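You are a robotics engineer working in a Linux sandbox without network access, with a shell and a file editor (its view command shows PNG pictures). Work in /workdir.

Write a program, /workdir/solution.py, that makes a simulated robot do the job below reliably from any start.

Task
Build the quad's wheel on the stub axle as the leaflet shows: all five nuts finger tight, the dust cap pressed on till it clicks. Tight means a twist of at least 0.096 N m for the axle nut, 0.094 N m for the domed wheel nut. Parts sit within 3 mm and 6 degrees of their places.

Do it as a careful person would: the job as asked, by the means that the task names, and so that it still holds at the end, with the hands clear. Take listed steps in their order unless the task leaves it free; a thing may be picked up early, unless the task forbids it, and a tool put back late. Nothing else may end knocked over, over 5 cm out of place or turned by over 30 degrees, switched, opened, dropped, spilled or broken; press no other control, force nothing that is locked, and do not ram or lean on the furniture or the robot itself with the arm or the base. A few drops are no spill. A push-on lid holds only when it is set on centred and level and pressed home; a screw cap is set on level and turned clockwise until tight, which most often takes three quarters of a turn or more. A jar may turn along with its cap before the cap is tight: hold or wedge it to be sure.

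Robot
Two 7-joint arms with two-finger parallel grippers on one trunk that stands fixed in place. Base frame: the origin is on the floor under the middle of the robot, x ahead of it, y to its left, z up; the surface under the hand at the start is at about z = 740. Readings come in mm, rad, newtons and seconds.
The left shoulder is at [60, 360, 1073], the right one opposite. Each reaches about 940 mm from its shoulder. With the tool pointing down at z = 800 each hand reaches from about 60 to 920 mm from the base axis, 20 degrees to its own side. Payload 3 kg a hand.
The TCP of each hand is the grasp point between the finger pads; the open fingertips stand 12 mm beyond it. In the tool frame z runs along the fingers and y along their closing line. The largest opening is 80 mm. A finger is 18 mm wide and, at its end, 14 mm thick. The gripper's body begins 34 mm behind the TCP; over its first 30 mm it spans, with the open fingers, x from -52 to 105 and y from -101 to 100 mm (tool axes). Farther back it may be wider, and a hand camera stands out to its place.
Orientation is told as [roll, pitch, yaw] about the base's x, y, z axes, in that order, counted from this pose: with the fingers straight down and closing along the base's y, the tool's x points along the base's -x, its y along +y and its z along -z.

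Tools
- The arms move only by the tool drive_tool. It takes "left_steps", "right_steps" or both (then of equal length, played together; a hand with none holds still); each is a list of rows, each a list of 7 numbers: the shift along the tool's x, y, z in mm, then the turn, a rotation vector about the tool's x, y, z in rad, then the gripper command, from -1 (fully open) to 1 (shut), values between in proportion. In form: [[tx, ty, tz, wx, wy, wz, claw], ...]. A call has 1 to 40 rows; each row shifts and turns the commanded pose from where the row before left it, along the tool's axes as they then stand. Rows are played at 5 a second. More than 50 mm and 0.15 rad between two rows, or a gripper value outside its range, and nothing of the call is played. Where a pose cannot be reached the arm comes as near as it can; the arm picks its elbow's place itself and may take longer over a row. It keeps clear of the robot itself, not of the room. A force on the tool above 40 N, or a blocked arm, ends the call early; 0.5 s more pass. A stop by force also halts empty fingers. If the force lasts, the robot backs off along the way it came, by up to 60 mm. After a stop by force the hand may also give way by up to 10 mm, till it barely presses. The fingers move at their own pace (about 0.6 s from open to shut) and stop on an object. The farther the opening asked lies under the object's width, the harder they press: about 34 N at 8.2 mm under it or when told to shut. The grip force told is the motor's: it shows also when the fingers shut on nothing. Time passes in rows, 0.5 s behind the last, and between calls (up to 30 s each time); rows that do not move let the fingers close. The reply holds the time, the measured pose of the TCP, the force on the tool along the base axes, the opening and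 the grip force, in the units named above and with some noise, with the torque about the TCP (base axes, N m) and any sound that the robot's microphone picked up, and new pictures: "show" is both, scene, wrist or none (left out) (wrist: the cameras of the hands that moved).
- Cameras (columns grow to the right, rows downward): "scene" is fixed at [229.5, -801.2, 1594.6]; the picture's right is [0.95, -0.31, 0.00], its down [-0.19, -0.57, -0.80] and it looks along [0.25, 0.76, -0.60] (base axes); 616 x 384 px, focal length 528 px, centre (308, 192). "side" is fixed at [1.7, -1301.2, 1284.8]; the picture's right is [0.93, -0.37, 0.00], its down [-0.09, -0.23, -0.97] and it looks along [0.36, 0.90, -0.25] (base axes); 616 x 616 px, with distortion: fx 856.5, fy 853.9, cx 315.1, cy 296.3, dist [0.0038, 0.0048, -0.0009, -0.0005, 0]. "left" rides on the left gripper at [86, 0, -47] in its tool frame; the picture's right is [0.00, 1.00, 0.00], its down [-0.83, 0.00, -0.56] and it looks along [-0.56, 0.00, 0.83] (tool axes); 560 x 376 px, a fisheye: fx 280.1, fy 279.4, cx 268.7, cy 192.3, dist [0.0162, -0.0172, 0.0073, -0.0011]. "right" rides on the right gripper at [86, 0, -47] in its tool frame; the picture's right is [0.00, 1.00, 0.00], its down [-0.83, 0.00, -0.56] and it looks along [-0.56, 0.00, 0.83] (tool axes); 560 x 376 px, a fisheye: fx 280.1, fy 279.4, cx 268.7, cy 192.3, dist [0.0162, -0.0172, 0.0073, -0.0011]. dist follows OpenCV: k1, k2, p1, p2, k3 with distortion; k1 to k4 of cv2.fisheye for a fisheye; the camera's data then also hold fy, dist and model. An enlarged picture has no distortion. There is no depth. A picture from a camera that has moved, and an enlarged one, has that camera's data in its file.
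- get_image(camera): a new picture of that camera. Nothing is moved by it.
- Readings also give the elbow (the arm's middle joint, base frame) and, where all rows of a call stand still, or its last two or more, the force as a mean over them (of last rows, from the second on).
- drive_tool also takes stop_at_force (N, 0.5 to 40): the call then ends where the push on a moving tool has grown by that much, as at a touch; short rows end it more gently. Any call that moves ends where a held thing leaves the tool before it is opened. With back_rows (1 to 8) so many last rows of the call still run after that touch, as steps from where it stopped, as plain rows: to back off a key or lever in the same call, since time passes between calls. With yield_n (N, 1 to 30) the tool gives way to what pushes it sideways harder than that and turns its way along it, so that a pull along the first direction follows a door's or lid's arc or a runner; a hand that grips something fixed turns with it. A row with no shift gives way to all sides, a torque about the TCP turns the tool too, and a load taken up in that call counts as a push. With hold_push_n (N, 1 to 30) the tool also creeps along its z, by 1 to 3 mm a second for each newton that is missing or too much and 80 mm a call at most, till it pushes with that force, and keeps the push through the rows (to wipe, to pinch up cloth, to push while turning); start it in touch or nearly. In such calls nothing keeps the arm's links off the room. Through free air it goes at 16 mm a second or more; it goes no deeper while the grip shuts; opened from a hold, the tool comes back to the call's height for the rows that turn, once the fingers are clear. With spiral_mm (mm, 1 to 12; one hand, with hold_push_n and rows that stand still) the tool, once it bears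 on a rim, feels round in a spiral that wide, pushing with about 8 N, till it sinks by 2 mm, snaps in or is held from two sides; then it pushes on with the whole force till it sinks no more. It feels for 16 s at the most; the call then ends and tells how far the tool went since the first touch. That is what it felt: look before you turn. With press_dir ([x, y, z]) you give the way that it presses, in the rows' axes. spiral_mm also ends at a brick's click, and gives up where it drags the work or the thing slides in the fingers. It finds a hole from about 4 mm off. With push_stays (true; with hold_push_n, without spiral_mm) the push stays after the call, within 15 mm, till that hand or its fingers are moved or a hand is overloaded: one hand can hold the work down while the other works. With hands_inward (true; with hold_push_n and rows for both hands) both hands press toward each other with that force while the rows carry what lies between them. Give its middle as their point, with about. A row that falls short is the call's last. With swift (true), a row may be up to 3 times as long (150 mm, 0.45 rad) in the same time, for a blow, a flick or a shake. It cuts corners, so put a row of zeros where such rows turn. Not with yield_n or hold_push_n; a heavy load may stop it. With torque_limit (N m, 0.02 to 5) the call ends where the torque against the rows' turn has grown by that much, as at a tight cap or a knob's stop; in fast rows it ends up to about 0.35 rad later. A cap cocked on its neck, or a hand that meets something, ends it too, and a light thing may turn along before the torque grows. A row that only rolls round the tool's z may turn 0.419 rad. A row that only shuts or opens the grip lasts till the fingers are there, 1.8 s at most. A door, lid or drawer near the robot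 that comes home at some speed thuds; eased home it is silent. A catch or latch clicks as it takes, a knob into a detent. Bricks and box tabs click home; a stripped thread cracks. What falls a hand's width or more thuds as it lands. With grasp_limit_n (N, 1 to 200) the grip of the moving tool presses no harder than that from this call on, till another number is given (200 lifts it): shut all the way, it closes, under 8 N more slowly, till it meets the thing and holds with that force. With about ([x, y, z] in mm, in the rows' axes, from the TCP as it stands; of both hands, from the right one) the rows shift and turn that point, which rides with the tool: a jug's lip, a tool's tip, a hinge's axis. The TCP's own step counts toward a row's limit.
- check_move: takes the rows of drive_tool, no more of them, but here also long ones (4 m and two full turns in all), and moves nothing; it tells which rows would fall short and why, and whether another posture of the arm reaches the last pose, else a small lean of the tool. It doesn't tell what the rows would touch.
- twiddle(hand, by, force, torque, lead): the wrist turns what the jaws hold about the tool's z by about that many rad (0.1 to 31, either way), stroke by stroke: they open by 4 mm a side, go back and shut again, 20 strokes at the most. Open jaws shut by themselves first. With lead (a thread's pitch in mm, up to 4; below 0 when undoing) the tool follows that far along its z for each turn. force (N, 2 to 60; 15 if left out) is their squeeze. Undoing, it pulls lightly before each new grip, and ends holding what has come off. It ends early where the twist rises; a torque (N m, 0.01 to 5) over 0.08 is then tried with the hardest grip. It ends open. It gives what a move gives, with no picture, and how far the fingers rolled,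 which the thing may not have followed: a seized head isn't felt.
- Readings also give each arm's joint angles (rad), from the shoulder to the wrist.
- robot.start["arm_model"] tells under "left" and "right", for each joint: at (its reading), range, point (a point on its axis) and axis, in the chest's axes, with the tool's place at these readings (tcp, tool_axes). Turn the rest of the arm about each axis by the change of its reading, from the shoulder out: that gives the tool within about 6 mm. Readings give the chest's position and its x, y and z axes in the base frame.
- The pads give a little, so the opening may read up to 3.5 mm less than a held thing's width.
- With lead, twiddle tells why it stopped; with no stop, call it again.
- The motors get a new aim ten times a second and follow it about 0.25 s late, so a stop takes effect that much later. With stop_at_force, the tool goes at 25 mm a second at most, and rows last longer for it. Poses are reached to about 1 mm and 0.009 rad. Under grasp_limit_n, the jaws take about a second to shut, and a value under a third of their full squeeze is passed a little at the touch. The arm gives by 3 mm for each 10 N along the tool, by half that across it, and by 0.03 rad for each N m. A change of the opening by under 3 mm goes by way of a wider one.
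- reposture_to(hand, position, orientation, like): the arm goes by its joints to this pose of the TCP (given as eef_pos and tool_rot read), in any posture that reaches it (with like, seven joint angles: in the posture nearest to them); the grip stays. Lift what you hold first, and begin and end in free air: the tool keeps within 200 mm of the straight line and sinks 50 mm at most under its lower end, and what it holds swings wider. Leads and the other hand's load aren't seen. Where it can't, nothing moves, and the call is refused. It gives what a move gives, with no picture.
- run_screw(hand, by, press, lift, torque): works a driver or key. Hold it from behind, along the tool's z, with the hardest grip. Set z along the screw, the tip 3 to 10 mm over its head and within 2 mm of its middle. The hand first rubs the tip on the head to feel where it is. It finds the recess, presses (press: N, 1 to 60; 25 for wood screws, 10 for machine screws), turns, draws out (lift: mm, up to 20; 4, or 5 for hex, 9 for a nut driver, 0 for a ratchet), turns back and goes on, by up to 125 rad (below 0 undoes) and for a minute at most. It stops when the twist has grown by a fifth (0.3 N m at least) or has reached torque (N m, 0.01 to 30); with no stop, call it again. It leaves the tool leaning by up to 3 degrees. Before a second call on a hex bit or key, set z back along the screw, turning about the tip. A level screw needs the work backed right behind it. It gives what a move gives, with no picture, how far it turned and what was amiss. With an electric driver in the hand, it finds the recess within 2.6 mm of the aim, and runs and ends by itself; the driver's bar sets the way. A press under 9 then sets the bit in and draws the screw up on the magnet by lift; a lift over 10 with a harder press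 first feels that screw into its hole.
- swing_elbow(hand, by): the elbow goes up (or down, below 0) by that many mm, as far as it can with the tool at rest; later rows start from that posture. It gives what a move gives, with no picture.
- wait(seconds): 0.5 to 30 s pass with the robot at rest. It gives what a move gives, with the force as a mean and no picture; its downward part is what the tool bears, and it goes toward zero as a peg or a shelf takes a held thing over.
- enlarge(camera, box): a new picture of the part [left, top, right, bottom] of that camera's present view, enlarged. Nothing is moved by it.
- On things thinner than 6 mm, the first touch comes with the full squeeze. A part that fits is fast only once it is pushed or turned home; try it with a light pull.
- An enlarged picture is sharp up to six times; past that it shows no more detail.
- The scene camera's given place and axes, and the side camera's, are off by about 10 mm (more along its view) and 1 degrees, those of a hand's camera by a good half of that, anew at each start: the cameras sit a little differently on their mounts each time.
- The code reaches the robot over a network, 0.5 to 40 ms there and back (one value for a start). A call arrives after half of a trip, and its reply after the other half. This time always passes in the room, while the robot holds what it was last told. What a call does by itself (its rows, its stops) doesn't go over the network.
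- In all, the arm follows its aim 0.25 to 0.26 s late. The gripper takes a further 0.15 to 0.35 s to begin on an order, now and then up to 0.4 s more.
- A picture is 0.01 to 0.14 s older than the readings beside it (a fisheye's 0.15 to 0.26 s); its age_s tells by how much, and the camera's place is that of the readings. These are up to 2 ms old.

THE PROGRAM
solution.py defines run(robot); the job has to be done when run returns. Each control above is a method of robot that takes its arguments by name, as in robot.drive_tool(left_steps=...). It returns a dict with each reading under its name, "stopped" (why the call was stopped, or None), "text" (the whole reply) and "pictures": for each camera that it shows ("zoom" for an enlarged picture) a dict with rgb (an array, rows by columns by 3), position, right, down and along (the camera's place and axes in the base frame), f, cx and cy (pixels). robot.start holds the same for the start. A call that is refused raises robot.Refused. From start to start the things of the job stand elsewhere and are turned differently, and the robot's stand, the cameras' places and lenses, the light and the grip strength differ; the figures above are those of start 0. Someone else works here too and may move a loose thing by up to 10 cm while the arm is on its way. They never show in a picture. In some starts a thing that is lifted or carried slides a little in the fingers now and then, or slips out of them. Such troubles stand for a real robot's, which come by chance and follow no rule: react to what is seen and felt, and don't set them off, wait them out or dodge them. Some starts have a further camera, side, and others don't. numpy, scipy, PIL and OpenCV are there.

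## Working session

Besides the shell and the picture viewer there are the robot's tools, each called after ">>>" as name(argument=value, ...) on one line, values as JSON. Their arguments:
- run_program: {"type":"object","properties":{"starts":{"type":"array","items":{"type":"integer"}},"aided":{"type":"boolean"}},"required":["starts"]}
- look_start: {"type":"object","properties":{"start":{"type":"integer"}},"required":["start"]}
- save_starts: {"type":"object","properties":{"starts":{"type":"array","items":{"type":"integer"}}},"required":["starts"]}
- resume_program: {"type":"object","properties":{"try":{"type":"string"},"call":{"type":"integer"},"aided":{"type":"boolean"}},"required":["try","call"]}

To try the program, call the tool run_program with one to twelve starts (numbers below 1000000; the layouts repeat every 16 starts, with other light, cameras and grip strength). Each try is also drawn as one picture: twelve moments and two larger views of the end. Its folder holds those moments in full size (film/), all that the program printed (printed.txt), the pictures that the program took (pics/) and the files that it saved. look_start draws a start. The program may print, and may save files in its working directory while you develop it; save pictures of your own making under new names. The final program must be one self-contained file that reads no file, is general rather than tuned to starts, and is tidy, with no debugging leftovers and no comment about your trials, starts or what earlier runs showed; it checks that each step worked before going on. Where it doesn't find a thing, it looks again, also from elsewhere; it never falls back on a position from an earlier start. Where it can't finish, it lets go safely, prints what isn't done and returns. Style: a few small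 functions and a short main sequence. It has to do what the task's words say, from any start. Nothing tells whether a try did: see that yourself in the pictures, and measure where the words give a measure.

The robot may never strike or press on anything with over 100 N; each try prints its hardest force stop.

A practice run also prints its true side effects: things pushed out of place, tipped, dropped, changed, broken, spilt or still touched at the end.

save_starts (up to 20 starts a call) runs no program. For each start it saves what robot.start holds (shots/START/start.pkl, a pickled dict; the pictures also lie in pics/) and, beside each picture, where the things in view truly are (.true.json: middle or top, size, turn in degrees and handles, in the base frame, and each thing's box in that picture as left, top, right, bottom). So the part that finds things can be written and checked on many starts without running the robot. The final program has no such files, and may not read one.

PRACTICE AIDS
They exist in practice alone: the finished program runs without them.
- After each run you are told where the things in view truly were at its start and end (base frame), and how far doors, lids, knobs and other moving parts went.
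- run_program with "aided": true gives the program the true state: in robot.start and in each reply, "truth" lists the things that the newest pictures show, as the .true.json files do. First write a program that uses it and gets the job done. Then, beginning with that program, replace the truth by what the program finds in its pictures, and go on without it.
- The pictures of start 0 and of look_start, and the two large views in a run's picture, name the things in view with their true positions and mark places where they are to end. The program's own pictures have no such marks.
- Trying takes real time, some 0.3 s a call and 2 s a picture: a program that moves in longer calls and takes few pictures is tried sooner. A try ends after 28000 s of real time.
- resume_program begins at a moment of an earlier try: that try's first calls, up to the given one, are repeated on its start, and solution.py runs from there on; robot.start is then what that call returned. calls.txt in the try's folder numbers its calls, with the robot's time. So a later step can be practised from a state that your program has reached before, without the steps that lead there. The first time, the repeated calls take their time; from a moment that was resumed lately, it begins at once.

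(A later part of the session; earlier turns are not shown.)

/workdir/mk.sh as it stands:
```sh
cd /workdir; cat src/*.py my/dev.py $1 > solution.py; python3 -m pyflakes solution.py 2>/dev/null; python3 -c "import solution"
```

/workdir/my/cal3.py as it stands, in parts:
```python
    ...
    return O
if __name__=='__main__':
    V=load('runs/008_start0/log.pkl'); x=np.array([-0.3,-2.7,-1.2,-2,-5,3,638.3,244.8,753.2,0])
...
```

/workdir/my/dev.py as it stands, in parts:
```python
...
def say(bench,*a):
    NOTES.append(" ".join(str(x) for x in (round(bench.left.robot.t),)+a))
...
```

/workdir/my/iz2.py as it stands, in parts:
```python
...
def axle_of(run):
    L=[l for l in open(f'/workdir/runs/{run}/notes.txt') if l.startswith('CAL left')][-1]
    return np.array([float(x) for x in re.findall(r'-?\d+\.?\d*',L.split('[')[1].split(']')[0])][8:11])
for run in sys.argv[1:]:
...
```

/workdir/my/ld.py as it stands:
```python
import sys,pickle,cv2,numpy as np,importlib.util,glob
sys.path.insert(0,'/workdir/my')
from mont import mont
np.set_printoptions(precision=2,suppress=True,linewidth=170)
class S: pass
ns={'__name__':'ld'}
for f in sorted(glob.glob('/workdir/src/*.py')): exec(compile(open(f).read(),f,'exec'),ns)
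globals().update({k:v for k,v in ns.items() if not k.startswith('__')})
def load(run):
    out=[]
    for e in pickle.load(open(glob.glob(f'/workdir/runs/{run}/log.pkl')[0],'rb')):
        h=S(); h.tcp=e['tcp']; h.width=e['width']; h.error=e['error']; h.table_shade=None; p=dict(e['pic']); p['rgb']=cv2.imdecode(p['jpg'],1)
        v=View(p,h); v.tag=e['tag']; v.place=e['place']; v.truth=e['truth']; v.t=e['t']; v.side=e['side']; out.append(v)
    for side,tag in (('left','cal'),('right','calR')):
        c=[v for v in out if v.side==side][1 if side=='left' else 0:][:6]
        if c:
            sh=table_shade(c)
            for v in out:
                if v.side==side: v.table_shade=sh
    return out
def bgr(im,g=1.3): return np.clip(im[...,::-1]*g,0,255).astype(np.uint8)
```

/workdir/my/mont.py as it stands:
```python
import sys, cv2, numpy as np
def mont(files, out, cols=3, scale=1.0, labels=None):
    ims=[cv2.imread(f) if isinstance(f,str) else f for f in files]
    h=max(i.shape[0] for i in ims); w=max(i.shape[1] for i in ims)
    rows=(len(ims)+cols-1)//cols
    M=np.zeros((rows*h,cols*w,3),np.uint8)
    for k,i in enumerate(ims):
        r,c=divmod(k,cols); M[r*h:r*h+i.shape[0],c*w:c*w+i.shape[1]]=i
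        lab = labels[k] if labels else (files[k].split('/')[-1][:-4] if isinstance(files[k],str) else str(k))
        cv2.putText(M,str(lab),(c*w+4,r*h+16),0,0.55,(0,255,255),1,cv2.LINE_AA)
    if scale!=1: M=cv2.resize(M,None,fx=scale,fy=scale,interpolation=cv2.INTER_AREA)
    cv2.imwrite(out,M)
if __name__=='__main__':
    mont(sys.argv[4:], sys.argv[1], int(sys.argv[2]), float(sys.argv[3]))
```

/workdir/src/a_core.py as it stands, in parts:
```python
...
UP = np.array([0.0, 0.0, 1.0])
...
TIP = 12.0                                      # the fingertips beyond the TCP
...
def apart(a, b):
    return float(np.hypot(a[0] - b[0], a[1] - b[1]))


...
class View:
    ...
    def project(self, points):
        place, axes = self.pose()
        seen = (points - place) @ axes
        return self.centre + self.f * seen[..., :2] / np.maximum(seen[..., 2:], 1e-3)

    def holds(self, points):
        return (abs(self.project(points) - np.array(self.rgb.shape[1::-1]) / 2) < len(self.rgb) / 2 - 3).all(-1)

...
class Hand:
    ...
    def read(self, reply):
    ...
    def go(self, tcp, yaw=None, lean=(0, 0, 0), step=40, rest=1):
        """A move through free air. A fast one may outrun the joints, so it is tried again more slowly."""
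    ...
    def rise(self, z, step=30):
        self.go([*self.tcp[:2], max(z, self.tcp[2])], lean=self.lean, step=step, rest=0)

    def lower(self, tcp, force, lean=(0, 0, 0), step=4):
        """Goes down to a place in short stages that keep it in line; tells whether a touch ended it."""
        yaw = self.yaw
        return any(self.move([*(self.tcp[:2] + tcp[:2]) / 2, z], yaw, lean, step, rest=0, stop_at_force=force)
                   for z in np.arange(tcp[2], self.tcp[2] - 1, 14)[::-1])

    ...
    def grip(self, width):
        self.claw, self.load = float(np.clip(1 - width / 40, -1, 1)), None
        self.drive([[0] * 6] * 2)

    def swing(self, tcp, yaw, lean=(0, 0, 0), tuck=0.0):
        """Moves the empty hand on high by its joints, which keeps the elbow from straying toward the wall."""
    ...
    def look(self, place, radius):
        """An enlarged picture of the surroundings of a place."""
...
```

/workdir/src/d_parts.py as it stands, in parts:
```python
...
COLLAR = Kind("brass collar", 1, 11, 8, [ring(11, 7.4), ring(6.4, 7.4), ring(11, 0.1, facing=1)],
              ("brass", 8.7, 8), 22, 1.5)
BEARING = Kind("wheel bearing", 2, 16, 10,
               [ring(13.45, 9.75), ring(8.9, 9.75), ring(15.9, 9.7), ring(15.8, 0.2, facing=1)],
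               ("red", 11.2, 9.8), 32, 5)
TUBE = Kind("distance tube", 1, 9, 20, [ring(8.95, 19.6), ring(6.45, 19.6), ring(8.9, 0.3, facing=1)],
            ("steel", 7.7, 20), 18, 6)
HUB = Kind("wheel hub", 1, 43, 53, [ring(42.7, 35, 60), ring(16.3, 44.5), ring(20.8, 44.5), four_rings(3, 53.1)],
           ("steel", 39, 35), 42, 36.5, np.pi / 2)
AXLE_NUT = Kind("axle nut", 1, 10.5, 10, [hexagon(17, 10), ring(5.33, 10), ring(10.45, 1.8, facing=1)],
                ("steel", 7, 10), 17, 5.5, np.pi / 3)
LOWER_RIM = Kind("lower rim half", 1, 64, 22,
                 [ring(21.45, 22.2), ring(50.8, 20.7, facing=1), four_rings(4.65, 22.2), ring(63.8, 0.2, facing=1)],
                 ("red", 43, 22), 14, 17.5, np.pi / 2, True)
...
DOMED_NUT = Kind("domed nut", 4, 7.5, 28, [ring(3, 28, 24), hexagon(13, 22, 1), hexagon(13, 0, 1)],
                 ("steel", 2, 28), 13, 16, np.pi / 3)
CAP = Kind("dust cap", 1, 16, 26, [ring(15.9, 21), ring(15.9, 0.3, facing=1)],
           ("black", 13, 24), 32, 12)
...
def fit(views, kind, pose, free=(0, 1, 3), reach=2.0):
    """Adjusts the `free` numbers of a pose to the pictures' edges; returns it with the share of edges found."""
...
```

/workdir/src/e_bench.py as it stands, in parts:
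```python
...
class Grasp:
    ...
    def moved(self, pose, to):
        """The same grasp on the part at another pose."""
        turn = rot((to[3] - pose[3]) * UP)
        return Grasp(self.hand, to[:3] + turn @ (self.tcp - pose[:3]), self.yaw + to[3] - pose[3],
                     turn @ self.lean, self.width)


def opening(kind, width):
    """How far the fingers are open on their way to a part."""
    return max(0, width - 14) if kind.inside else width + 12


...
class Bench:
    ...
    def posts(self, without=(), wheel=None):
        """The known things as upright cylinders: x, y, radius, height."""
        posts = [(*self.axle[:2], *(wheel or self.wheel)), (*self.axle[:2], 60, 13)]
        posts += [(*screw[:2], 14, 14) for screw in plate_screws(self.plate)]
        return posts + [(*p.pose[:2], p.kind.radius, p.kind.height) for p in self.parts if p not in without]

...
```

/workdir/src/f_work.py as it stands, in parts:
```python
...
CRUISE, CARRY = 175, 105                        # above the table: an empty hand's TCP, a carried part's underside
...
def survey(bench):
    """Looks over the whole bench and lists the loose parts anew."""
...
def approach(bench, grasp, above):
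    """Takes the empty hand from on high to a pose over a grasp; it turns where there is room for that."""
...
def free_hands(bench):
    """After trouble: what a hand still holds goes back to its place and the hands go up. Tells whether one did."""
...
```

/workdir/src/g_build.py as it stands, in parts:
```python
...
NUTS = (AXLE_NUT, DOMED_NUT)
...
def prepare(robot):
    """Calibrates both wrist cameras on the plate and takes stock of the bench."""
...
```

```bash
cd /workdir; cat my/sv4.py; python3 - <<'E'
import json,glob
f=sorted(glob.glob('shots/8/pics/*scene*.true.json'))[0]
d=json.load(open(f))
for t in (d if isinstance(d,list) else d.get('things',d)): print({k:t[k] for k in t if k not in ('box',)})
E
```

```text
import sys,time; sys.path.insert(0,'/workdir/my')
from ld import *
class R: start=pickle.load(open('/workdir/shots/0/start.pkl','rb'))
L,Rh=Hand(R,'left'),Hand(R,'right'); out=[]
for run in sys.argv[1:]:
    V=load(run); t=time.time(); T=[v for v in V if v.tag=='tile'][:8]; W=[v for v in V if v.tag=='wide'][:8]
    A=np.mean([v.place for v in T],0)+[0,70,0]
    b=Bench(L,Rh,np.r_[A,0]); views=[(w,v,v.place) for w,v in zip(W,T)]
    b.take_stock(views); b.map_floor(views); print(run,A,'time',round(time.time()-t,1),'missing',[k.name for k in KINDS if b.missing(k)])
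    im=np.zeros(b.from_low.shape+(3,),np.uint8); im[b.from_edge>0]=(60,120,60); im[b.from_low==0]=(0,200,255); im[b.from_tall==0]=(60,60,200); im=cv2.resize(im,None,fx=1.1,fy=1.1,interpolation=0)
    px=lambda p:tuple(int(c) for c in ((p[:2]-b.grid[0,0,:2])/CELL*1.1)[::-1])
    for p in b.parts: cv2.circle(im,px(p.pose),int(p.kind.radius/CELL*1.1),(255,255,255),1)
    cv2.circle(im,px(A),40,(255,200,0),1)
    out.append(im); t=time.time()
    order=[COLLAR,BEARING,TUBE,HUB,AXLE_NUT,LOWER_RIM,TYRE,UPPER_RIM,DOMED_NUT,CAP]
    for p in sorted(b.parts,key=lambda p:order.index(p.kind)):
        g=b.grasp(L,p.kind,p.pose,b.posts([p],b.wheel_by(p.kind))); s=''
        if g.gap<5:
            G=[b.grasp(h,p.kind,p.pose,b.posts([p]),LEANS) for h in (L,Rh)]
            for q in G: s+=f" | {q.hand.side} gap {q.gap:.1f} tilt {np.linalg.norm(q.lean):.2f} rel {q.yaw-q.hand.bearing(p.pose):.2f}"
            q=max(G,key=lambda q:min(q.gap,10)-15*np.linalg.norm(q.lean))
            try: f=b.free_spot(p,q); cv2.circle(im,px(f),int(p.kind.radius/CELL*1.1),(0,255,255),1); cv2.line(im,px(f),px(p.pose),(0,255,255))
            except Trouble as e: f=np.zeros(2); print(e)
            print('   ',p.kind.name,p.pose[:2].round(),round(g.gap,1),s,f[:2].round())
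        b.parts.remove(p)
    print('    plan time',round(time.time()-t,1))
mont(out,'/workdir/my/m1.png',4,1)
{'name': 'brass collar', 'centre': [632.0, -51.0, 744.0], 'size': [21.0, 22.0, 8.0], 'yaw': -155.0, 'tilt': 0, 'foot_top_z': [740.0, 748.0]}
{'name': 'distance tube', 'centre': [891.0, 300.0, 750.0], 'size': [17.0, 18.0, 20.0], 'yaw': 119.0, 'tilt': 0, 'foot_top_z': [740.0, 760.0]}
{'name': 'wheel bearing', 'centre': [899.0, 176.0, 745.0], 'size': [31.0, 31.0, 10.0], 'yaw': -129.0, 'tilt': 0, 'foot_top_z': [740.0, 750.0]}
{'name': 'wheel bearing', 'centre': [686.0, -104.0, 745.0], 'size': [31.0, 31.0, 10.0], 'yaw': -117.0, 'tilt': 0, 'foot_top_z': [740.0, 750.0]}
{'name': 'wheel hub', 'centre': [818.0, -66.0, 766.0], 'size': [83.0, 83.0, 53.0], 'yaw': -11.0, 'tilt': 0, 'foot_top_z': [740.0, 793.0]}
{'name': 'red rim half', 'centre': [843.0, 65.0, 751.0], 'size': [126.0, 126.0, 22.0], 'yaw': -90.0, 'tilt': 180, 'foot_top_z': [740.0, 762.0]}
{'name': 'red rim half', 'centre': [685.0, 49.0, 751.0], 'size': [126.0, 126.0, 22.0], 'yaw': -86.0, 'tilt': 0, 'foot_top_z': [740.0, 762.0]}
{'name': 'knobbly tyre', 'centre': [698.0, 463.0, 769.0], 'size': [212.0, 212.0, 58.0], 'yaw': 67.0, 'tilt': 0, 'foot_top_z': [740.0, 798.0]}
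{'name': 'axle nut', 'centre': [662.0, 184.0, 745.0], 'size': [19.0, 20.0, 10.0], 'yaw': 22.0, 'tilt': 0, 'foot_top_z': [740.0, 750.0]}
{'name': 'domed wheel nut', 'centre': [541.0, 33.0, 754.0], 'size': [13.0, 15.0, 28.0], 'yaw': -133.0, 'tilt': 0, 'foot_top_z': [740.0, 768.0]}
{'name': 'domed wheel nut', 'centre': [673.0, -42.0, 754.0], 'size': [13.0, 15.0, 28.0], 'yaw': -169.0, 'tilt': 0, 'foot_top_z': [740.0, 768.0]}
{'name': 'domed wheel nut', 'centre': [558.0, 116.0, 754.0], 'size': [13.0, 15.0, 28.0], 'yaw': 167.0, 'tilt': 0, 'foot_top_z': [740.0, 768.0]}
{'name': 'domed wheel nut', 'centre': [618.0, 170.0, 754.0], 'size': [13.0, 15.0, 28.0], 'yaw': 2.0, 'tilt': 0, 'foot_top_z': [740.0, 768.0]}
{'name': 'black dust cap', 'centre': [606.0, 226.0, 753.0], 'size': [32.0, 32.0, 26.0], 'yaw': 109.0, 'tilt': 0, 'foot_top_z': [740.0, 766.0]}
{'name': 'copper-wound armature', 'centre': [798.0, -187.0, 809.0], 'size': [70.0, 70.0, 126.0], 'yaw': -90.0, 'tilt': 0, 'foot_top_z': [746.0, 872.0]}
{'name': 'brass brush holder', 'centre': [621.0, -162.0, 747.0], 'size': [24.0, 12.0, 15.0], 'yaw': 5.0, 'tilt': 0, 'foot_top_z': [740.0, 755.0]}
```

```bash
cd /workdir; cp -r src src_025; cat > my/t13.py <<'E'

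def _drop(bench,kind,rng):
    best=None
    for part in [p for p in bench.parts if p.kind is kind]:
        g=max((bench.grasp(h,kind,part.pose,bench.posts([part]),(0,0.25,-0.25,0.38)) for h in (bench.left,bench.right)),key=lambda g:g.worth+3*(g.hand is bench.left))
        if g.gap>3 and (best is None or g.worth>best[1].worth): best=part,g
    if not best: return say(bench,"skip",kind.name)
    part,grasp=best; hand=grasp.hand
    hand.rise(bench.axle[2]+CRUISE); hand.grip(opening(kind,grasp.width)); approach(bench,grasp,max(62-kind.tips,40))
    pose,share=fit([hand.look(part.pose[:3]+kind.height/2*UP,kind.radius+12)],kind,part.pose,reach=2.5)
    bench.parts.remove(part)
    if share<0.6: return say(bench,"gone",kind.name,share)
    grasp=grasp.moved(part.pose,pose)
    hand.go([*grasp.tcp[:2],bench.axle[2]+TIP+max(kind.height+6,34)],grasp.yaw,grasp.lean,step=12,rest=0)
    hand.lower(grasp.tcp,5,grasp.lean); hand.grip(grasp.width+12 if kind.inside else 0); hand.rise(hand.tcp[2]+10,step=6)
    loose=1-(hand.width+(-4 if kind.inside else 5))/40
    phase=rng.choice(["rise","carry","carry","end"]) if hand is bench.left else rng.choice(["rise","carry"])
    def play(way,count,k):
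        rows=[[*map(float,hand.R.T@way/count),0,0,0,float(loose if i>=k else hand.claw)] for i in range(count)]+[[0]*6+[float(loose)]]*4
        hand.claw=float(loose); hand.read(hand.robot.drive_tool(**{hand.side+"_steps":rows}))
    if phase=="rise": k=rng.integers(1,4); play(95*UP,4,k); count=4
    else:
        hand.rise(hand.tcp[2]+95)
        way=(bench.axle-pose[:3])*[1,1,0]*(1 if hand is bench.left else 0.4)+[*rng.normal(0,1.5,2),0]
        count=int(np.linalg.norm(way)/30)+1; k=count if phase=="end" else rng.integers(0,count); play(way,count,k)
    hand.rise(bench.axle[2]+CRUISE)
    if phase=="end": hand.swing(hand.home,0)
    hand.robot.wait(seconds=2)
    T=hand.robot.get_image(camera="scene").get("truth") or []
    key=kind.name.split()[-1] if kind not in NUTS+(LOWER_RIM,) else {AXLE_NUT:"axle nut",DOMED_NUT:"wheel nut",LOWER_RIM:"rim"}[kind]
    say(bench,"DROP",kind.name,phase,k,count,"from",(pose[:2]-bench.axle[:2]).round(),[((np.array(t["centre"])-bench.axle).round().tolist(),t["tilt"]) for t in T if key in t["name"] and not any(apart(t["centre"],p.pose)<4 for p in bench.parts)])
def _run(robot):
    bench=prepare(robot); rng=np.random.default_rng(int(bench.axle[0]*100))
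    for group in ([COLLAR,BEARING,TUBE,CAP],[BEARING,COLLAR,DOMED_NUT,AXLE_NUT,TUBE],[COLLAR,BEARING,DOMED_NUT,LOWER_RIM,HUB]):
        for kind in group:
            try: _drop(bench,kind,rng)
            except Trouble as e: say(bench,"TROUBLE",e); free_hands(bench)
        survey(bench)
E
sh mk.sh my/t13.py
```

```text
(no output)
```

>>> run_program(starts=[0,6,9,14], aided=true)

```text
start 0: the program ran to its end; ended at 605 s after 410 calls; force stops 0; side effects: none; picture: runs/026_start0/film.png
truly, at the start (base frame, mm): brass collar middle [431.0, 367.0, 744.0], turned 159.0 degrees; distance tube middle [490.0, 541.0, 750.0], turned -158.0 degrees; wheel bearing middle [492.0, 210.0, 745.0], turned -63.0 degrees; wheel bearing middle [528.0, 333.0, 745.0], turned 34.0 degrees; wheel hub middle [741.0, -82.0, 766.0], turned 13.0 degrees; red rim half middle [722.0, 75.0, 751.0], turned -69.0 degrees; red rim half middle [534.0, 95.0, 751.0], turned 162.0 degrees; knobbly tyre middle [678.0, 509.0, 769.0], turned -23.0 degrees; axle nut middle [734.0, 197.0, 745.0], turned -86.0 degrees; domed wheel nut middle [454.0, -18.0, 754.0], turned -3.0 degrees; domed wheel nut middle [519.0, -107.0, 754.0], turned 13.0 degrees; domed wheel nut middle [449.0, -57.0, 754.0], turned -112.0 degrees; domed wheel nut middle [612.0, -50.0, 754.0], turned 119.0 degrees; black dust cap middle [758.0, 278.0, 753.0], turned -7.0 degrees; copper-wound armature middle [698.0, -187.0, 809.0], turned -90.0 degrees; brass brush holder middle [521.0, -162.0, 747.0], turned 5.0 degrees
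truly, at the end (base frame, mm): brass collar middle [638.0, 245.0, 774.0], turned 152.0 degrees; distance tube middle [604.0, 314.0, 750.0], turned -153.0 degrees; wheel bearing middle [638.0, 245.0, 765.0], turned -93.0 degrees; wheel bearing middle [640.0, 243.0, 832.0], turned 32.0 degrees; wheel hub middle [747.0, -78.0, 766.0], turned 13.0 degrees; red rim half middle [654.0, 146.0, 757.0], turned -94.0 degrees; red rim half middle [534.0, 95.0, 751.0], turned 162.0 degrees; knobbly tyre middle [678.0, 509.0, 769.0], turned -23.0 degrees; axle nut middle [638.0, 245.0, 822.0], turned -61.0 degrees; domed wheel nut middle [454.0, -18.0, 754.0], turned -3.0 degrees; domed wheel nut middle [518.0, -108.0, 754.0], turned 13.0 degrees; domed wheel nut middle [714.0, 378.0, 746.0], turned -27.0 degrees; domed wheel nut middle [612.0, -50.0, 754.0], turned 119.0 degrees; black dust cap middle [749.0, 230.0, 753.0], turned -37.0 degrees; motor bearing middle [458.0, -397.0, 745.0], turned -90.0 degrees; wheel leaflet middle [959.0, 250.0, 873.0], turned -92.0 degrees
t 605.1

start 6: the program ran to its end; ended at 569 s after 396 calls; force stops 0; side effects: none; picture: runs/026_start6/film.png
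truly, at the start (base frame, mm): 
truly, at the end (base frame, mm): brass collar middle [738.0, 295.0, 784.0], turned 86.0 degrees; distance tube middle [738.0, 295.0, 770.0], turned -33.0 degrees; wheel bearing middle [623.0, 427.0, 745.0], turned 23.0 degrees; wheel bearing middle [697.0, 284.0, 755.0], turned -70.0 degrees; wheel hub middle [778.0, 161.0, 766.0], turned 146.0 degrees; red rim half middle [880.0, 172.0, 751.0], turned -92.0 degrees; red rim half middle [629.0, 105.0, 751.0], turned -86.0 degrees; knobbly tyre middle [773.0, 483.0, 769.0], turned 178.0 degrees; axle nut middle [738.0, 295.0, 822.0], turned -82.0 degrees; domed wheel nut middle [661.0, -80.0, 754.0], turned -9.0 degrees; domed wheel nut middle [535.0, 121.0, 754.0], turned 49.0 degrees; domed wheel nut middle [690.0, 199.0, 754.0], turned 119.0 degrees; domed wheel nut middle [840.0, 281.0, 746.0], turned -33.0 degrees; black dust cap middle [914.0, 274.0, 753.0], turned -94.0 degrees; wheel leaflet middle [1047.0, 365.0, 873.0], turned -91.0 degrees; motor bearing middle [558.0, -347.0, 745.0], turned -90.0 degrees
t 569.5

start 9: the program ran to its end; ended at 616 s after 406 calls; force stops 0; side effects: whl rim0 is still touched; picture: runs/026_start9/film.png
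truly, at the start (base frame, mm): 
truly, at the end (base frame, mm): brass collar middle [761.0, 207.0, 754.0], turned 171.0 degrees; distance tube middle [743.0, 242.0, 826.0], turned 60.0 degrees; wheel bearing middle [738.0, 245.0, 765.0], turned 4.0 degrees; wheel bearing middle [641.0, 325.0, 745.0], turned -119.0 degrees; wheel hub middle [799.0, -81.0, 766.0], turned -109.0 degrees; red rim half middle [737.0, 245.0, 1007.0], turned -79.0 degrees; red rim half middle [683.0, 55.0, 751.0], turned -90.0 degrees; knobbly tyre middle [688.0, 466.0, 769.0], turned -91.0 degrees; axle nut middle [706.0, 213.0, 755.0], turned 106.0 degrees; domed wheel nut middle [710.0, 264.0, 756.0], turned -145.0 degrees; domed wheel nut middle [548.0, -84.0, 754.0], turned -24.0 degrees; domed wheel nut middle [590.0, 106.0, 754.0], turned -160.0 degrees; domed wheel nut middle [624.0, 198.0, 754.0], turned -171.0 degrees; black dust cap middle [748.0, -151.0, 753.0], turned 143.0 degrees; wheel leaflet middle [1058.0, 276.0, 873.0], turned -91.0 degrees; motor bearing middle [558.0, -397.0, 745.0], turned -90.0 degrees
t 616.1

start 14: the program ran to its end; ended at 638 s after 438 calls; force stops 0; side effects: none; picture: runs/026_start14/film.png
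truly, at the start (base frame, mm): 
truly, at the end (base frame, mm): brass collar middle [745.0, 384.0, 744.0], turned 81.0 degrees; distance tube middle [853.0, 272.0, 750.0], turned 121.0 degrees; wheel bearing middle [710.0, 375.0, 745.0], turned -111.0 degrees; wheel bearing middle [888.0, 320.0, 745.0], turned 15.0 degrees; wheel hub middle [886.0, 43.0, 771.0], turned -59.0 degrees; red rim half middle [736.0, 294.0, 761.0], turned -91.0 degrees; red rim half middle [630.0, 81.0, 751.0], turned -38.0 degrees; knobbly tyre middle [784.0, 572.0, 769.0], turned -173.0 degrees; axle nut middle [874.0, 409.0, 749.0], turned 131.0 degrees; domed wheel nut middle [673.0, 398.0, 746.0], turned 152.0 degrees; domed wheel nut middle [616.0, 319.0, 754.0], turned 115.0 degrees; domed wheel nut middle [695.0, -92.0, 754.0], turned 71.0 degrees; domed wheel nut middle [699.0, 411.0, 746.0], turned -147.0 degrees; black dust cap middle [742.0, 299.0, 816.0], turned 89.0 degrees; wheel leaflet middle [1038.0, 356.0, 873.0], turned -94.0 degrees; motor bearing middle [558.0, -347.0, 745.0], turned -90.0 degrees
t 638.3
```

```bash
cd /workdir; for s in 0 6 9 14; do echo == $s; grep -v "^CAL\|^TOUCH" runs/026_start$s/notes.txt | cut -c1-220; done
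```

```text
== 0
112 survey: missing []
165 DROP brass collar carry 0 8 from [-206.  123.] [([-179.0, 107.0, 4.0], 0)]
187 DROP wheel bearing carry 1 5 from [-110.   89.] [([-74.0, 54.0, 5.0], 0), ([-180.0, -642.0, 5.0], 0)]
210 DROP distance tube carry 8 12 from [-148.  296.] [([-34.0, 69.0, 10.0], 0)]
231 DROP dust cap rise 3 4 from [120.  33.] [([111.0, -15.0, 13.0], 180)]
263 survey: missing []
317 DROP wheel bearing end 6 6 from [-146.  -35.] [([0.0, 0.0, 25.0], 0), ([-180.0, -642.0, 5.0], 0), ([-180.0, -577.0, 5.0], 0)]
346 DROP brass collar end 7 7 from [-179.  108.] [([0.0, 0.0, 34.0], 0)]
375 DROP domed nut end 12 12 from [-189. -303.] [([76.0, 133.0, 6.0], 90)]
402 DROP axle nut end 4 4 from [ 95. -49.] [([0.0, 0.0, 82.0], 0)]
402 skip distance tube
437 survey: missing ['wheel bearing', 'brass collar', 'axle nut']
437 skip brass collar
490 DROP wheel bearing end 4 4 from [-74.  54.] [([0.0, 0.0, 25.0], 0), ([2.0, -2.0, 92.0], 0), ([-180.0, -642.0, 5.0], 0), ([-180.0, -577.0, 5.0], 0)]
513 DROP domed nut rise 1 4 from [-119. -352.] [([-120.0, -353.0, 14.0], 0), ([76.0, 133.0, 6.0], 90)]
540 DROP lower rim half carry 2 7 from [  84. -170.] [([16.0, -99.0, 17.0], 175)]
565 DROP wheel hub rise 2 4 from [ 102. -327.] [([109.0, -323.0, 26.0], 0)]
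605 survey: missing ['wheel bearing', 'brass collar', 'axle nut']
== 6
97 survey: missing []
147 DROP brass collar rise 3 4 from [  -1. -141.] []
171 DROP wheel bearing carry 2 7 from [-188.  -54.] []
195 DROP distance tube end 4 4 from [-102.   56.] []
217 DROP dust cap carry 1 5 from [129. -33.] []
249 survey: missing ['distance tube']
298 DROP wheel bearing rise 1 4 from [-96. -24.] []
325 DROP brass collar end 5 5 from [   1. -141.] []
354 DROP domed nut end 14 14 from [-168. -355.] []
380 DROP axle nut end 4 4 from [108.  20.] []
380 skip distance tube
413 survey: missing ['brass collar', 'axle nut', 'distance tube']
413 skip brass collar
464 DROP wheel bearing carry 1 4 from [-90. -23.] []
485 DROP domed nut rise 3 4 from [ -78. -377.] []
513 DROP lower rim half carry 1 7 from [ 122. -170.] [([142.0, -123.0, 11.0], 180)]
536 DROP wheel hub carry 5 11 from [  90. -317.] [([40.0, -134.0, 26.0], 0)]
570 survey: missing ['wheel bearing', 'brass collar', 'axle nut', 'distance tube']
== 9
105 survey: missing []
157 DROP brass collar carry 0 6 from [154.   6.] []
185 DROP wheel bearing end 11 11 from [ -97. -301.] []
214 DROP distance tube end 10 10 from [ -42. -286.] []
237 DROP dust cap rise 1 4 from [ -23. -378.] []
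273 survey: missing ['wheel bearing', 'dust cap', 'distance tube']
328 DROP wheel bearing end 4 4 from [-104.   30.] []
350 DROP brass collar rise 1 4 from [120.   4.] []
372 DROP domed nut carry 4 6 from [-150.   -7.] []
396 DROP axle nut carry 6 9 from [-184. -176.] []
396 skip distance tube
430 survey: missing ['wheel bearing', 'axle nut', 'distance tube']
482 DROP brass collar carry 1 5 from [122.   5.] []
507 DROP wheel bearing end 3 3 from [-78. -34.] []
530 DROP domed nut rise 1 4 from [-190. -330.] []
560 DROP lower rim half carry 5 7 from [ 101. -170.] [([1.0, -1.0, 163.0], 177)]
573 gone wheel hub 0.14534883720930233
616 survey: missing ['tyre', 'lower rim half', 'upper rim half', 'wheel hub', 'wheel bearing', 'dust cap', 'brass collar', 'axle nut', 'distance tube', 'domed nut']
== 14
98 survey: missing []
148 DROP brass collar rise 2 4 from [-77.  80.] []
171 DROP wheel bearing rise 2 4 from [-142.   89.] []
193 DROP distance tube carry 0 5 from [143. -16.] []
216 DROP dust cap end 4 4 from [-108.  -31.] []
251 survey: missing ['dust cap']
306 DROP wheel bearing end 6 6 from [-142.   89.] []
332 DROP brass collar end 4 4 from [-75.  81.] []
359 DROP domed nut end 7 7 from [-198.   45.] []
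385 DROP axle nut end 4 4 from [88. 79.] []
406 DROP distance tube rise 1 4 from [ 94. -13.] []
436 survey: missing ['axle nut']
486 DROP brass collar rise 2 4 from [ 4. 89.] []
514 DROP wheel bearing end 8 8 from [-119.  175.] []
543 DROP domed nut end 13 13 from [-130. -342.] []
574 DROP lower rim half end 6 6 from [  74. -143.] [([-2.0, -2.0, 21.0], 180)]
604 DROP wheel hub end 11 11 from [  95. -304.] [([148.0, -253.0, 31.0], 53)]
638 survey: missing ['lower rim half', 'wheel hub', 'dust cap', 'domed nut']
```

```bash
cd /workdir/my; cat > a2.py <<'E'
from ld import *
import re
def axle_of(run):
    L=[l for l in open(f'/workdir/runs/{run}/notes.txt') if l.startswith('CAL left')][-1]
    return np.array([float(x) for x in re.findall(r'-?\d+\.?\d*',L.split('[')[1].split(']')[0])][8:12])
def surveys(run):
    V=load(run); T=[v for v in V if v.tag=='tile']; W=[v for v in V if v.tag=='wide']
    return [[(w,t,t.place) for w,t in zip(W[i:i+8],T[i:i+8])] for i in range(0,len(T)-7,8)]
def truths(views):
    out=[]
    for w,t,_ in views:
        for x in (w.truth or [])+(t.truth or []):
            if not any(x['name']==y['name'] and np.linalg.norm(np.subtract(x['centre'],y['centre']))<2.5 for y in out): out.append(x)
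    return out
if __name__=='__main__':
  for run in sys.argv[1:]:
    A=axle_of(run); prev=None
    for i,views in enumerate(surveys(run)):
        T=truths(views)
        if prev: print(run,i,[(x['name'].split()[-1] if 'nut' not in x['name'] else x['name'][:5],(np.array(x['centre'])-A[:3]).round().astype(int).tolist(),x['tilt']) for x in T if not any(x['name']==y['name'] and np.linalg.norm(np.subtract(x['centre'],y['centre']))<1.5 for y in prev) and 'leaf' not in x['name']])
        prev=T
E
python3 a2.py 026_start0 026_start6 026_start9 026_start14
```

```text
026_start0 1 [('collar', [-179, 107, 4], 0), ('tube', [-34, 69, 10], 0), ('bearing', [-74, 54, 5], 0), ('cap', [111, -15, 13], 180)]
026_start0 2 [('collar', [0, 0, 34], 0), ('bearing', [0, 0, 25], 0), ('axle ', [0, 0, 82], 0), ('domed', [76, 133, 6], 90), ('tubes', [312, -353, 55], 0), ('can', [67, -547, 39], 0)]
026_start0 3 [('bearing', [2, -2, 92], 0), ('hub', [109, -323, 26], 0), ('half', [16, -99, 17], 175)]
026_start0 4 []
026_start6 4 []
026_start9 4 []
026_start14 4 []
```

```bash
cd /workdir/my; sed -i "s/    V=load(run); T=\[v for v in V if v.tag=='tile'\]; W=\[v for v in V if v.tag=='wide'\]/    V=load(run); W=[v for v in V if v.tag=='wide']; T=[V[V.index(w)+1] for w in W]/" a2.py; cat > a3.py <<'E'
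from a2 import *
def crop(v,p,r=32,n=200):
    c=v.project(p); h=r*v.f/np.linalg.norm(p-v.pose()[0]); s=n/(2*h)
    return cv2.warpAffine(bgr(v.rgb,1.4),np.array([[s,0,n/2-s*c[0]],[0,s,n/2-s*c[1]]]),(n,n),flags=cv2.INTER_CUBIC)
ims=[];lab=[]
for run,ks,p in (('026_start0',(1,2),[749,230,753]),('026_start0',(0,),[758,278,753]),('026_start9',(1,2),[748,-151,753]),('026_start6',(1,3),[914,274,753]),('026_start6',(3,),[697,284,755]),('026_start6',(2,3),[840,281,746]),('026_start9',(2,),[706,213,755]),('026_start9',(2,),[710,264,756]),('026_start9',(1,),[743,242,826]),('026_start14',(2,3),[874,409,749]),('026_start14',(3,),[673,398,746]),('026_start14',(3,),[699,411,746]),('026_start14',(3,),[886,43,771])):
    S=surveys(run); p=np.array(p,float)
    for k in ks:
        for w,t,_ in S[k]:
            if t.holds(p[None])[0]: ims.append(crop(t,p,50 if p[2]==771 else 32)); lab.append(f"{run[9:]}/{k}")
print(len(ims)); mont(ims[:40],'m1.png',8,1,lab)
E
python3 a3.py
```

```text
37
```

View /workdir/my/m1.png

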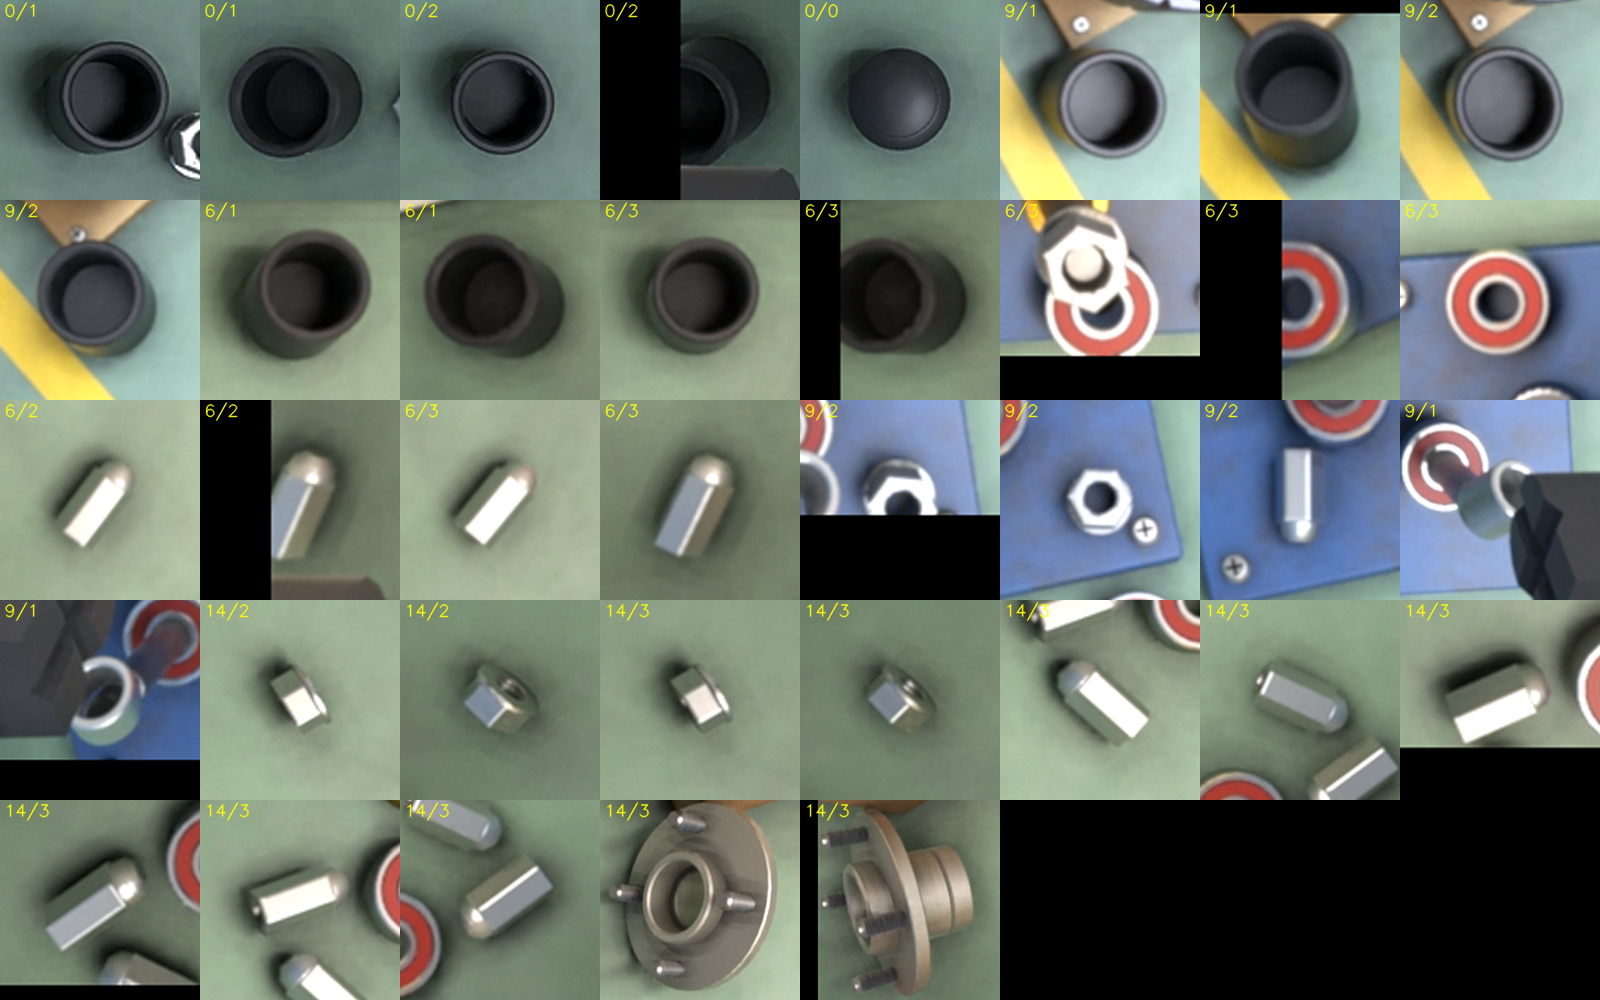

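```bash
cd /workdir; for r in 025_start1 025_start3 025_start12 025_start8; do echo $r; awk '/ held /{name=$3" "$4; n=0; t=$1} /  peck/{n++} / sunk |did not go/{printf "%s: %d pecks %ds; ", name, n, $1-t}' runs/$r/notes.txt; echo; done; grep -B26 -A8 "did not go down" runs/025_start1/notes.txt | sed -e 's/  */ /g' | cut -c1-170; awk '$1>=227 && $1<=281' runs/025_start3/notes.txt | sed -e 's/  */ /g' | cut -c1-120
```

```text
025_start1
brass collar: 0 pecks 13s; wheel bearing: 2 pecks 18s; distance tube: 0 pecks 14s; wheel hub: 23 pecks 64s; wheel hub: 0 pecks 18s; wheel bearing: 0 pecks 7s; axle nut: 0 pecks 5s; lower rim: 0 pecks 8s; tyre [: 0 pecks 15s; upper rim: 0 pecks 8s; domed nut: 0 pecks 6s; domed nut: 0 pecks 5s; domed nut: 0 pecks 6s; domed nut: 0 pecks 5s; domed nut: 0 pecks 497s; dust cap: 0 pecks 7s; 
025_start3
brass collar: 6 pecks 27s; wheel bearing: 18 pecks 54s; distance tube: 3 pecks 21s; wheel hub: 0 pecks 17s; wheel bearing: 1 pecks 9s; axle nut: 0 pecks 4s; lower rim: 0 pecks 10s; tyre [-0.12: 0 pecks 14s; upper rim: 0 pecks 8s; domed nut: 0 pecks 5s; domed nut: 0 pecks 477s; domed nut: 0 pecks 1065s; domed nut: 0 pecks 5s; domed nut: 1 pecks 8s; domed nut: 1 pecks 262s; 
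025_start12
brass collar: 1 pecks 17s; wheel bearing: 3 pecks 20s; distance tube: 9 pecks 36s; wheel hub: 1 pecks 19s; wheel bearing: 0 pecks 8s; axle nut: 0 pecks 4s; lower rim: 0 pecks 9s; tyre [: 1 pecks 16s; upper rim: 0 pecks 8s; domed nut: 0 pecks 5s; domed nut: 0 pecks 6s; domed nut: 0 pecks 4s; domed nut: 0 pecks 5s; dust cap: 0 pecks 8s; 
025_start8
brass collar: 0 pecks 13s; wheel bearing: 1 pecks 15s; distance tube: 0 pecks 14s; 
310 hover domed nut left [425.04 191.96] [0.56 0.04] 0.92 gap 20.9 lean 0.0 []
342 hover wheel hub left [611.41 -85.91] [0.1 0.4] 0.81 gap 14.9 lean 0.0 []
355 held wheel hub [ 1.08 0.2 -0. ] 0.0 0.81 w 40.6 [538.95 244.91 104.6 ] []
371 peck [0.71 0.13 4.7 ] [-0.7 0.2 -4. ]
373 peck [0.71 0.23 4.7 ] [ 1.1 0.1 -1.9]
375 peck [-0.49 -0.17 4.7 ] [ 0.9 -0.7 -1.4]
378 peck [ 0.01 -0.87 4.7 ] [ 0.9 0.4 -1.7]
380 peck [-0.69 0.53 4.7 ] [ 0.5 -1.1 -2.5]
382 peck [-0.19 0.23 4.7 ] [-0.7 -0.4 -2.9]
384 peck [ 1.31 -0.77 4.7 ] [ 0.7 0.4 -2.5]
386 peck [-0.19 0.53 4.6 ] [ 1.1 -1.5 -1.9]
388 peck [-0.59 0.23 4.8 ] [ 0.7 -0.9 -3.1]
390 peck [0.71 0.13 4.8 ] [-1.4 -0.8 -3.3]
393 peck [-0.69 0.33 4.6 ] [ 1.2 0.4 -3.5]
395 peck [-0.29 -1.37 4.6 ] [ 0.3 1.1 -1.7]
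397 peck [0.91 0.93 4.7 ] [-2.1 -2.6 -3.5]
399 peck [-0.99 -0.47 4.4 ] [ 0.6 0.1 -2.9]
401 peck [ 1.31 -0.47 4.9 ] [ 0.7 -0.7 -2.3]
403 peck [-0.49 0.83 4.7 ] [ 1.1 -1.4 -2.7]
406 peck [-0.49 -1.17 4.6 ] [-0.4 0.5 -2.5]
408 peck [0.91 0.83 4.6 ] [-0.8 -0.3 -2.6]
410 peck [-1.29 -0.07 4.8 ] [ 1.7 -0.5 -2.8]
412 peck [ 0.81 -0.97 4.7 ] [-0.3 0.2 -2.3]
414 peck [0.31 1.23 4.8 ] [ 0.2 -0.3 -2.6]
417 peck [-1.19 -0.37 4.5 ] [ 0.9 0.1 -2.9]
419 peck [ 1.61 -0.07 4.5 ] [-0.7 0.8 -1.5]
419 TROUBLE the wheel hub did not go down stopped in row 4 (left hand): the force on the tool changed by as much as was asked; the commanded pose now lies on the row's li
446 hover wheel hub left [610.74 -85.19] [-0.04 0.75] 0.8 gap 15.4 lean 0.0 []
458 TROUBLE the wheel hub slipped out of the fingers stopped in row 4 (left hand): the held thing left the tool; the commanded pose is now the measured one [611.1 -84.3 8
494 survey: missing []
528 hover wheel hub left [609.15 -85.25] [-0.15 0.27] 0.81 gap 15.3 lean 0.0 []
542 held wheel hub [ 0.27 0.07 -0. ] 0.01 0.81 w 40.5 [538.77 245.63 104.2 ] []
560 sunk [-0.91 0.35 0.3 ] [ 0.6 -0.9 -3.2]
573 hub [-0. 0.38 27.57] 0 0.73
573 inspect wheel hub [-0.32 -0.02 -0.26] 0.73 []
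227 held wheel bearing [ 0.46 -0.15 0. ] 0.0 0.78 w 30.6 [688.47 194.78 105.6 ] [([689.0, 195.0], 105.0, 0)]
236 peck [ 0.45 0.34 24.4 ] [ 0.5 -0.2 -1. ]
238 peck [ 0.85 0.54 25.3 ] [ 0.5 -0.6 1.5]
240 peck [-0.05 0.34 21.9 ] [ 0.7 0.3 -0.4]
243 peck [-0.35 0.14 17.7 ] [-0.1 0.6 -1.1]
245 peck [-0.4 0.48 17.7 ] [ 1.8 2.8 -1.8]
247 peck [-0.3 0.38 19.6 ] [0.2 2.1 0.3]
249 peck [-0.3 0.58 20.5 ] [-0.5 3.3 -0.1]
251 peck [-0.4 0.58 20.9 ] [-1.1 1.2 0.7]
253 peck [-0.3 0.38 22.3 ] [ 2.6 3.7 -1.6]
255 peck [ 0.4 0.08 23.4 ] [ 0.5 2.2 -1.1]
257 peck [ 0.3 0.28 24.2 ] [ 0. 0.8 -0.5]
259 peck [-0.4 -0.42 26.7 ] [1.1 3.1 0.6]
262 peck [ 0.3 0.08 24.4 ] [ 0. 1.9 -0.6]
264 peck [ 0.2 0.08 24.1 ] [ 1.2 2. -1.6]
266 peck [-0.3 -0.62 26.7 ] [0.8 2.4 0.6]
269 peck [-0.1 0.68 19.8 ] [-1.8 2. 1.5]
271 peck [ 0.2 0.38 20.9 ] [ 0.6 2.9 -1. ]
273 peck [ 0.4 -0.02 22. ] [ 0.9 3. -1.3]
281 sunk [-0.95 0.18 -2.3 ] [ 2.9 -0.2 -1.1]
```

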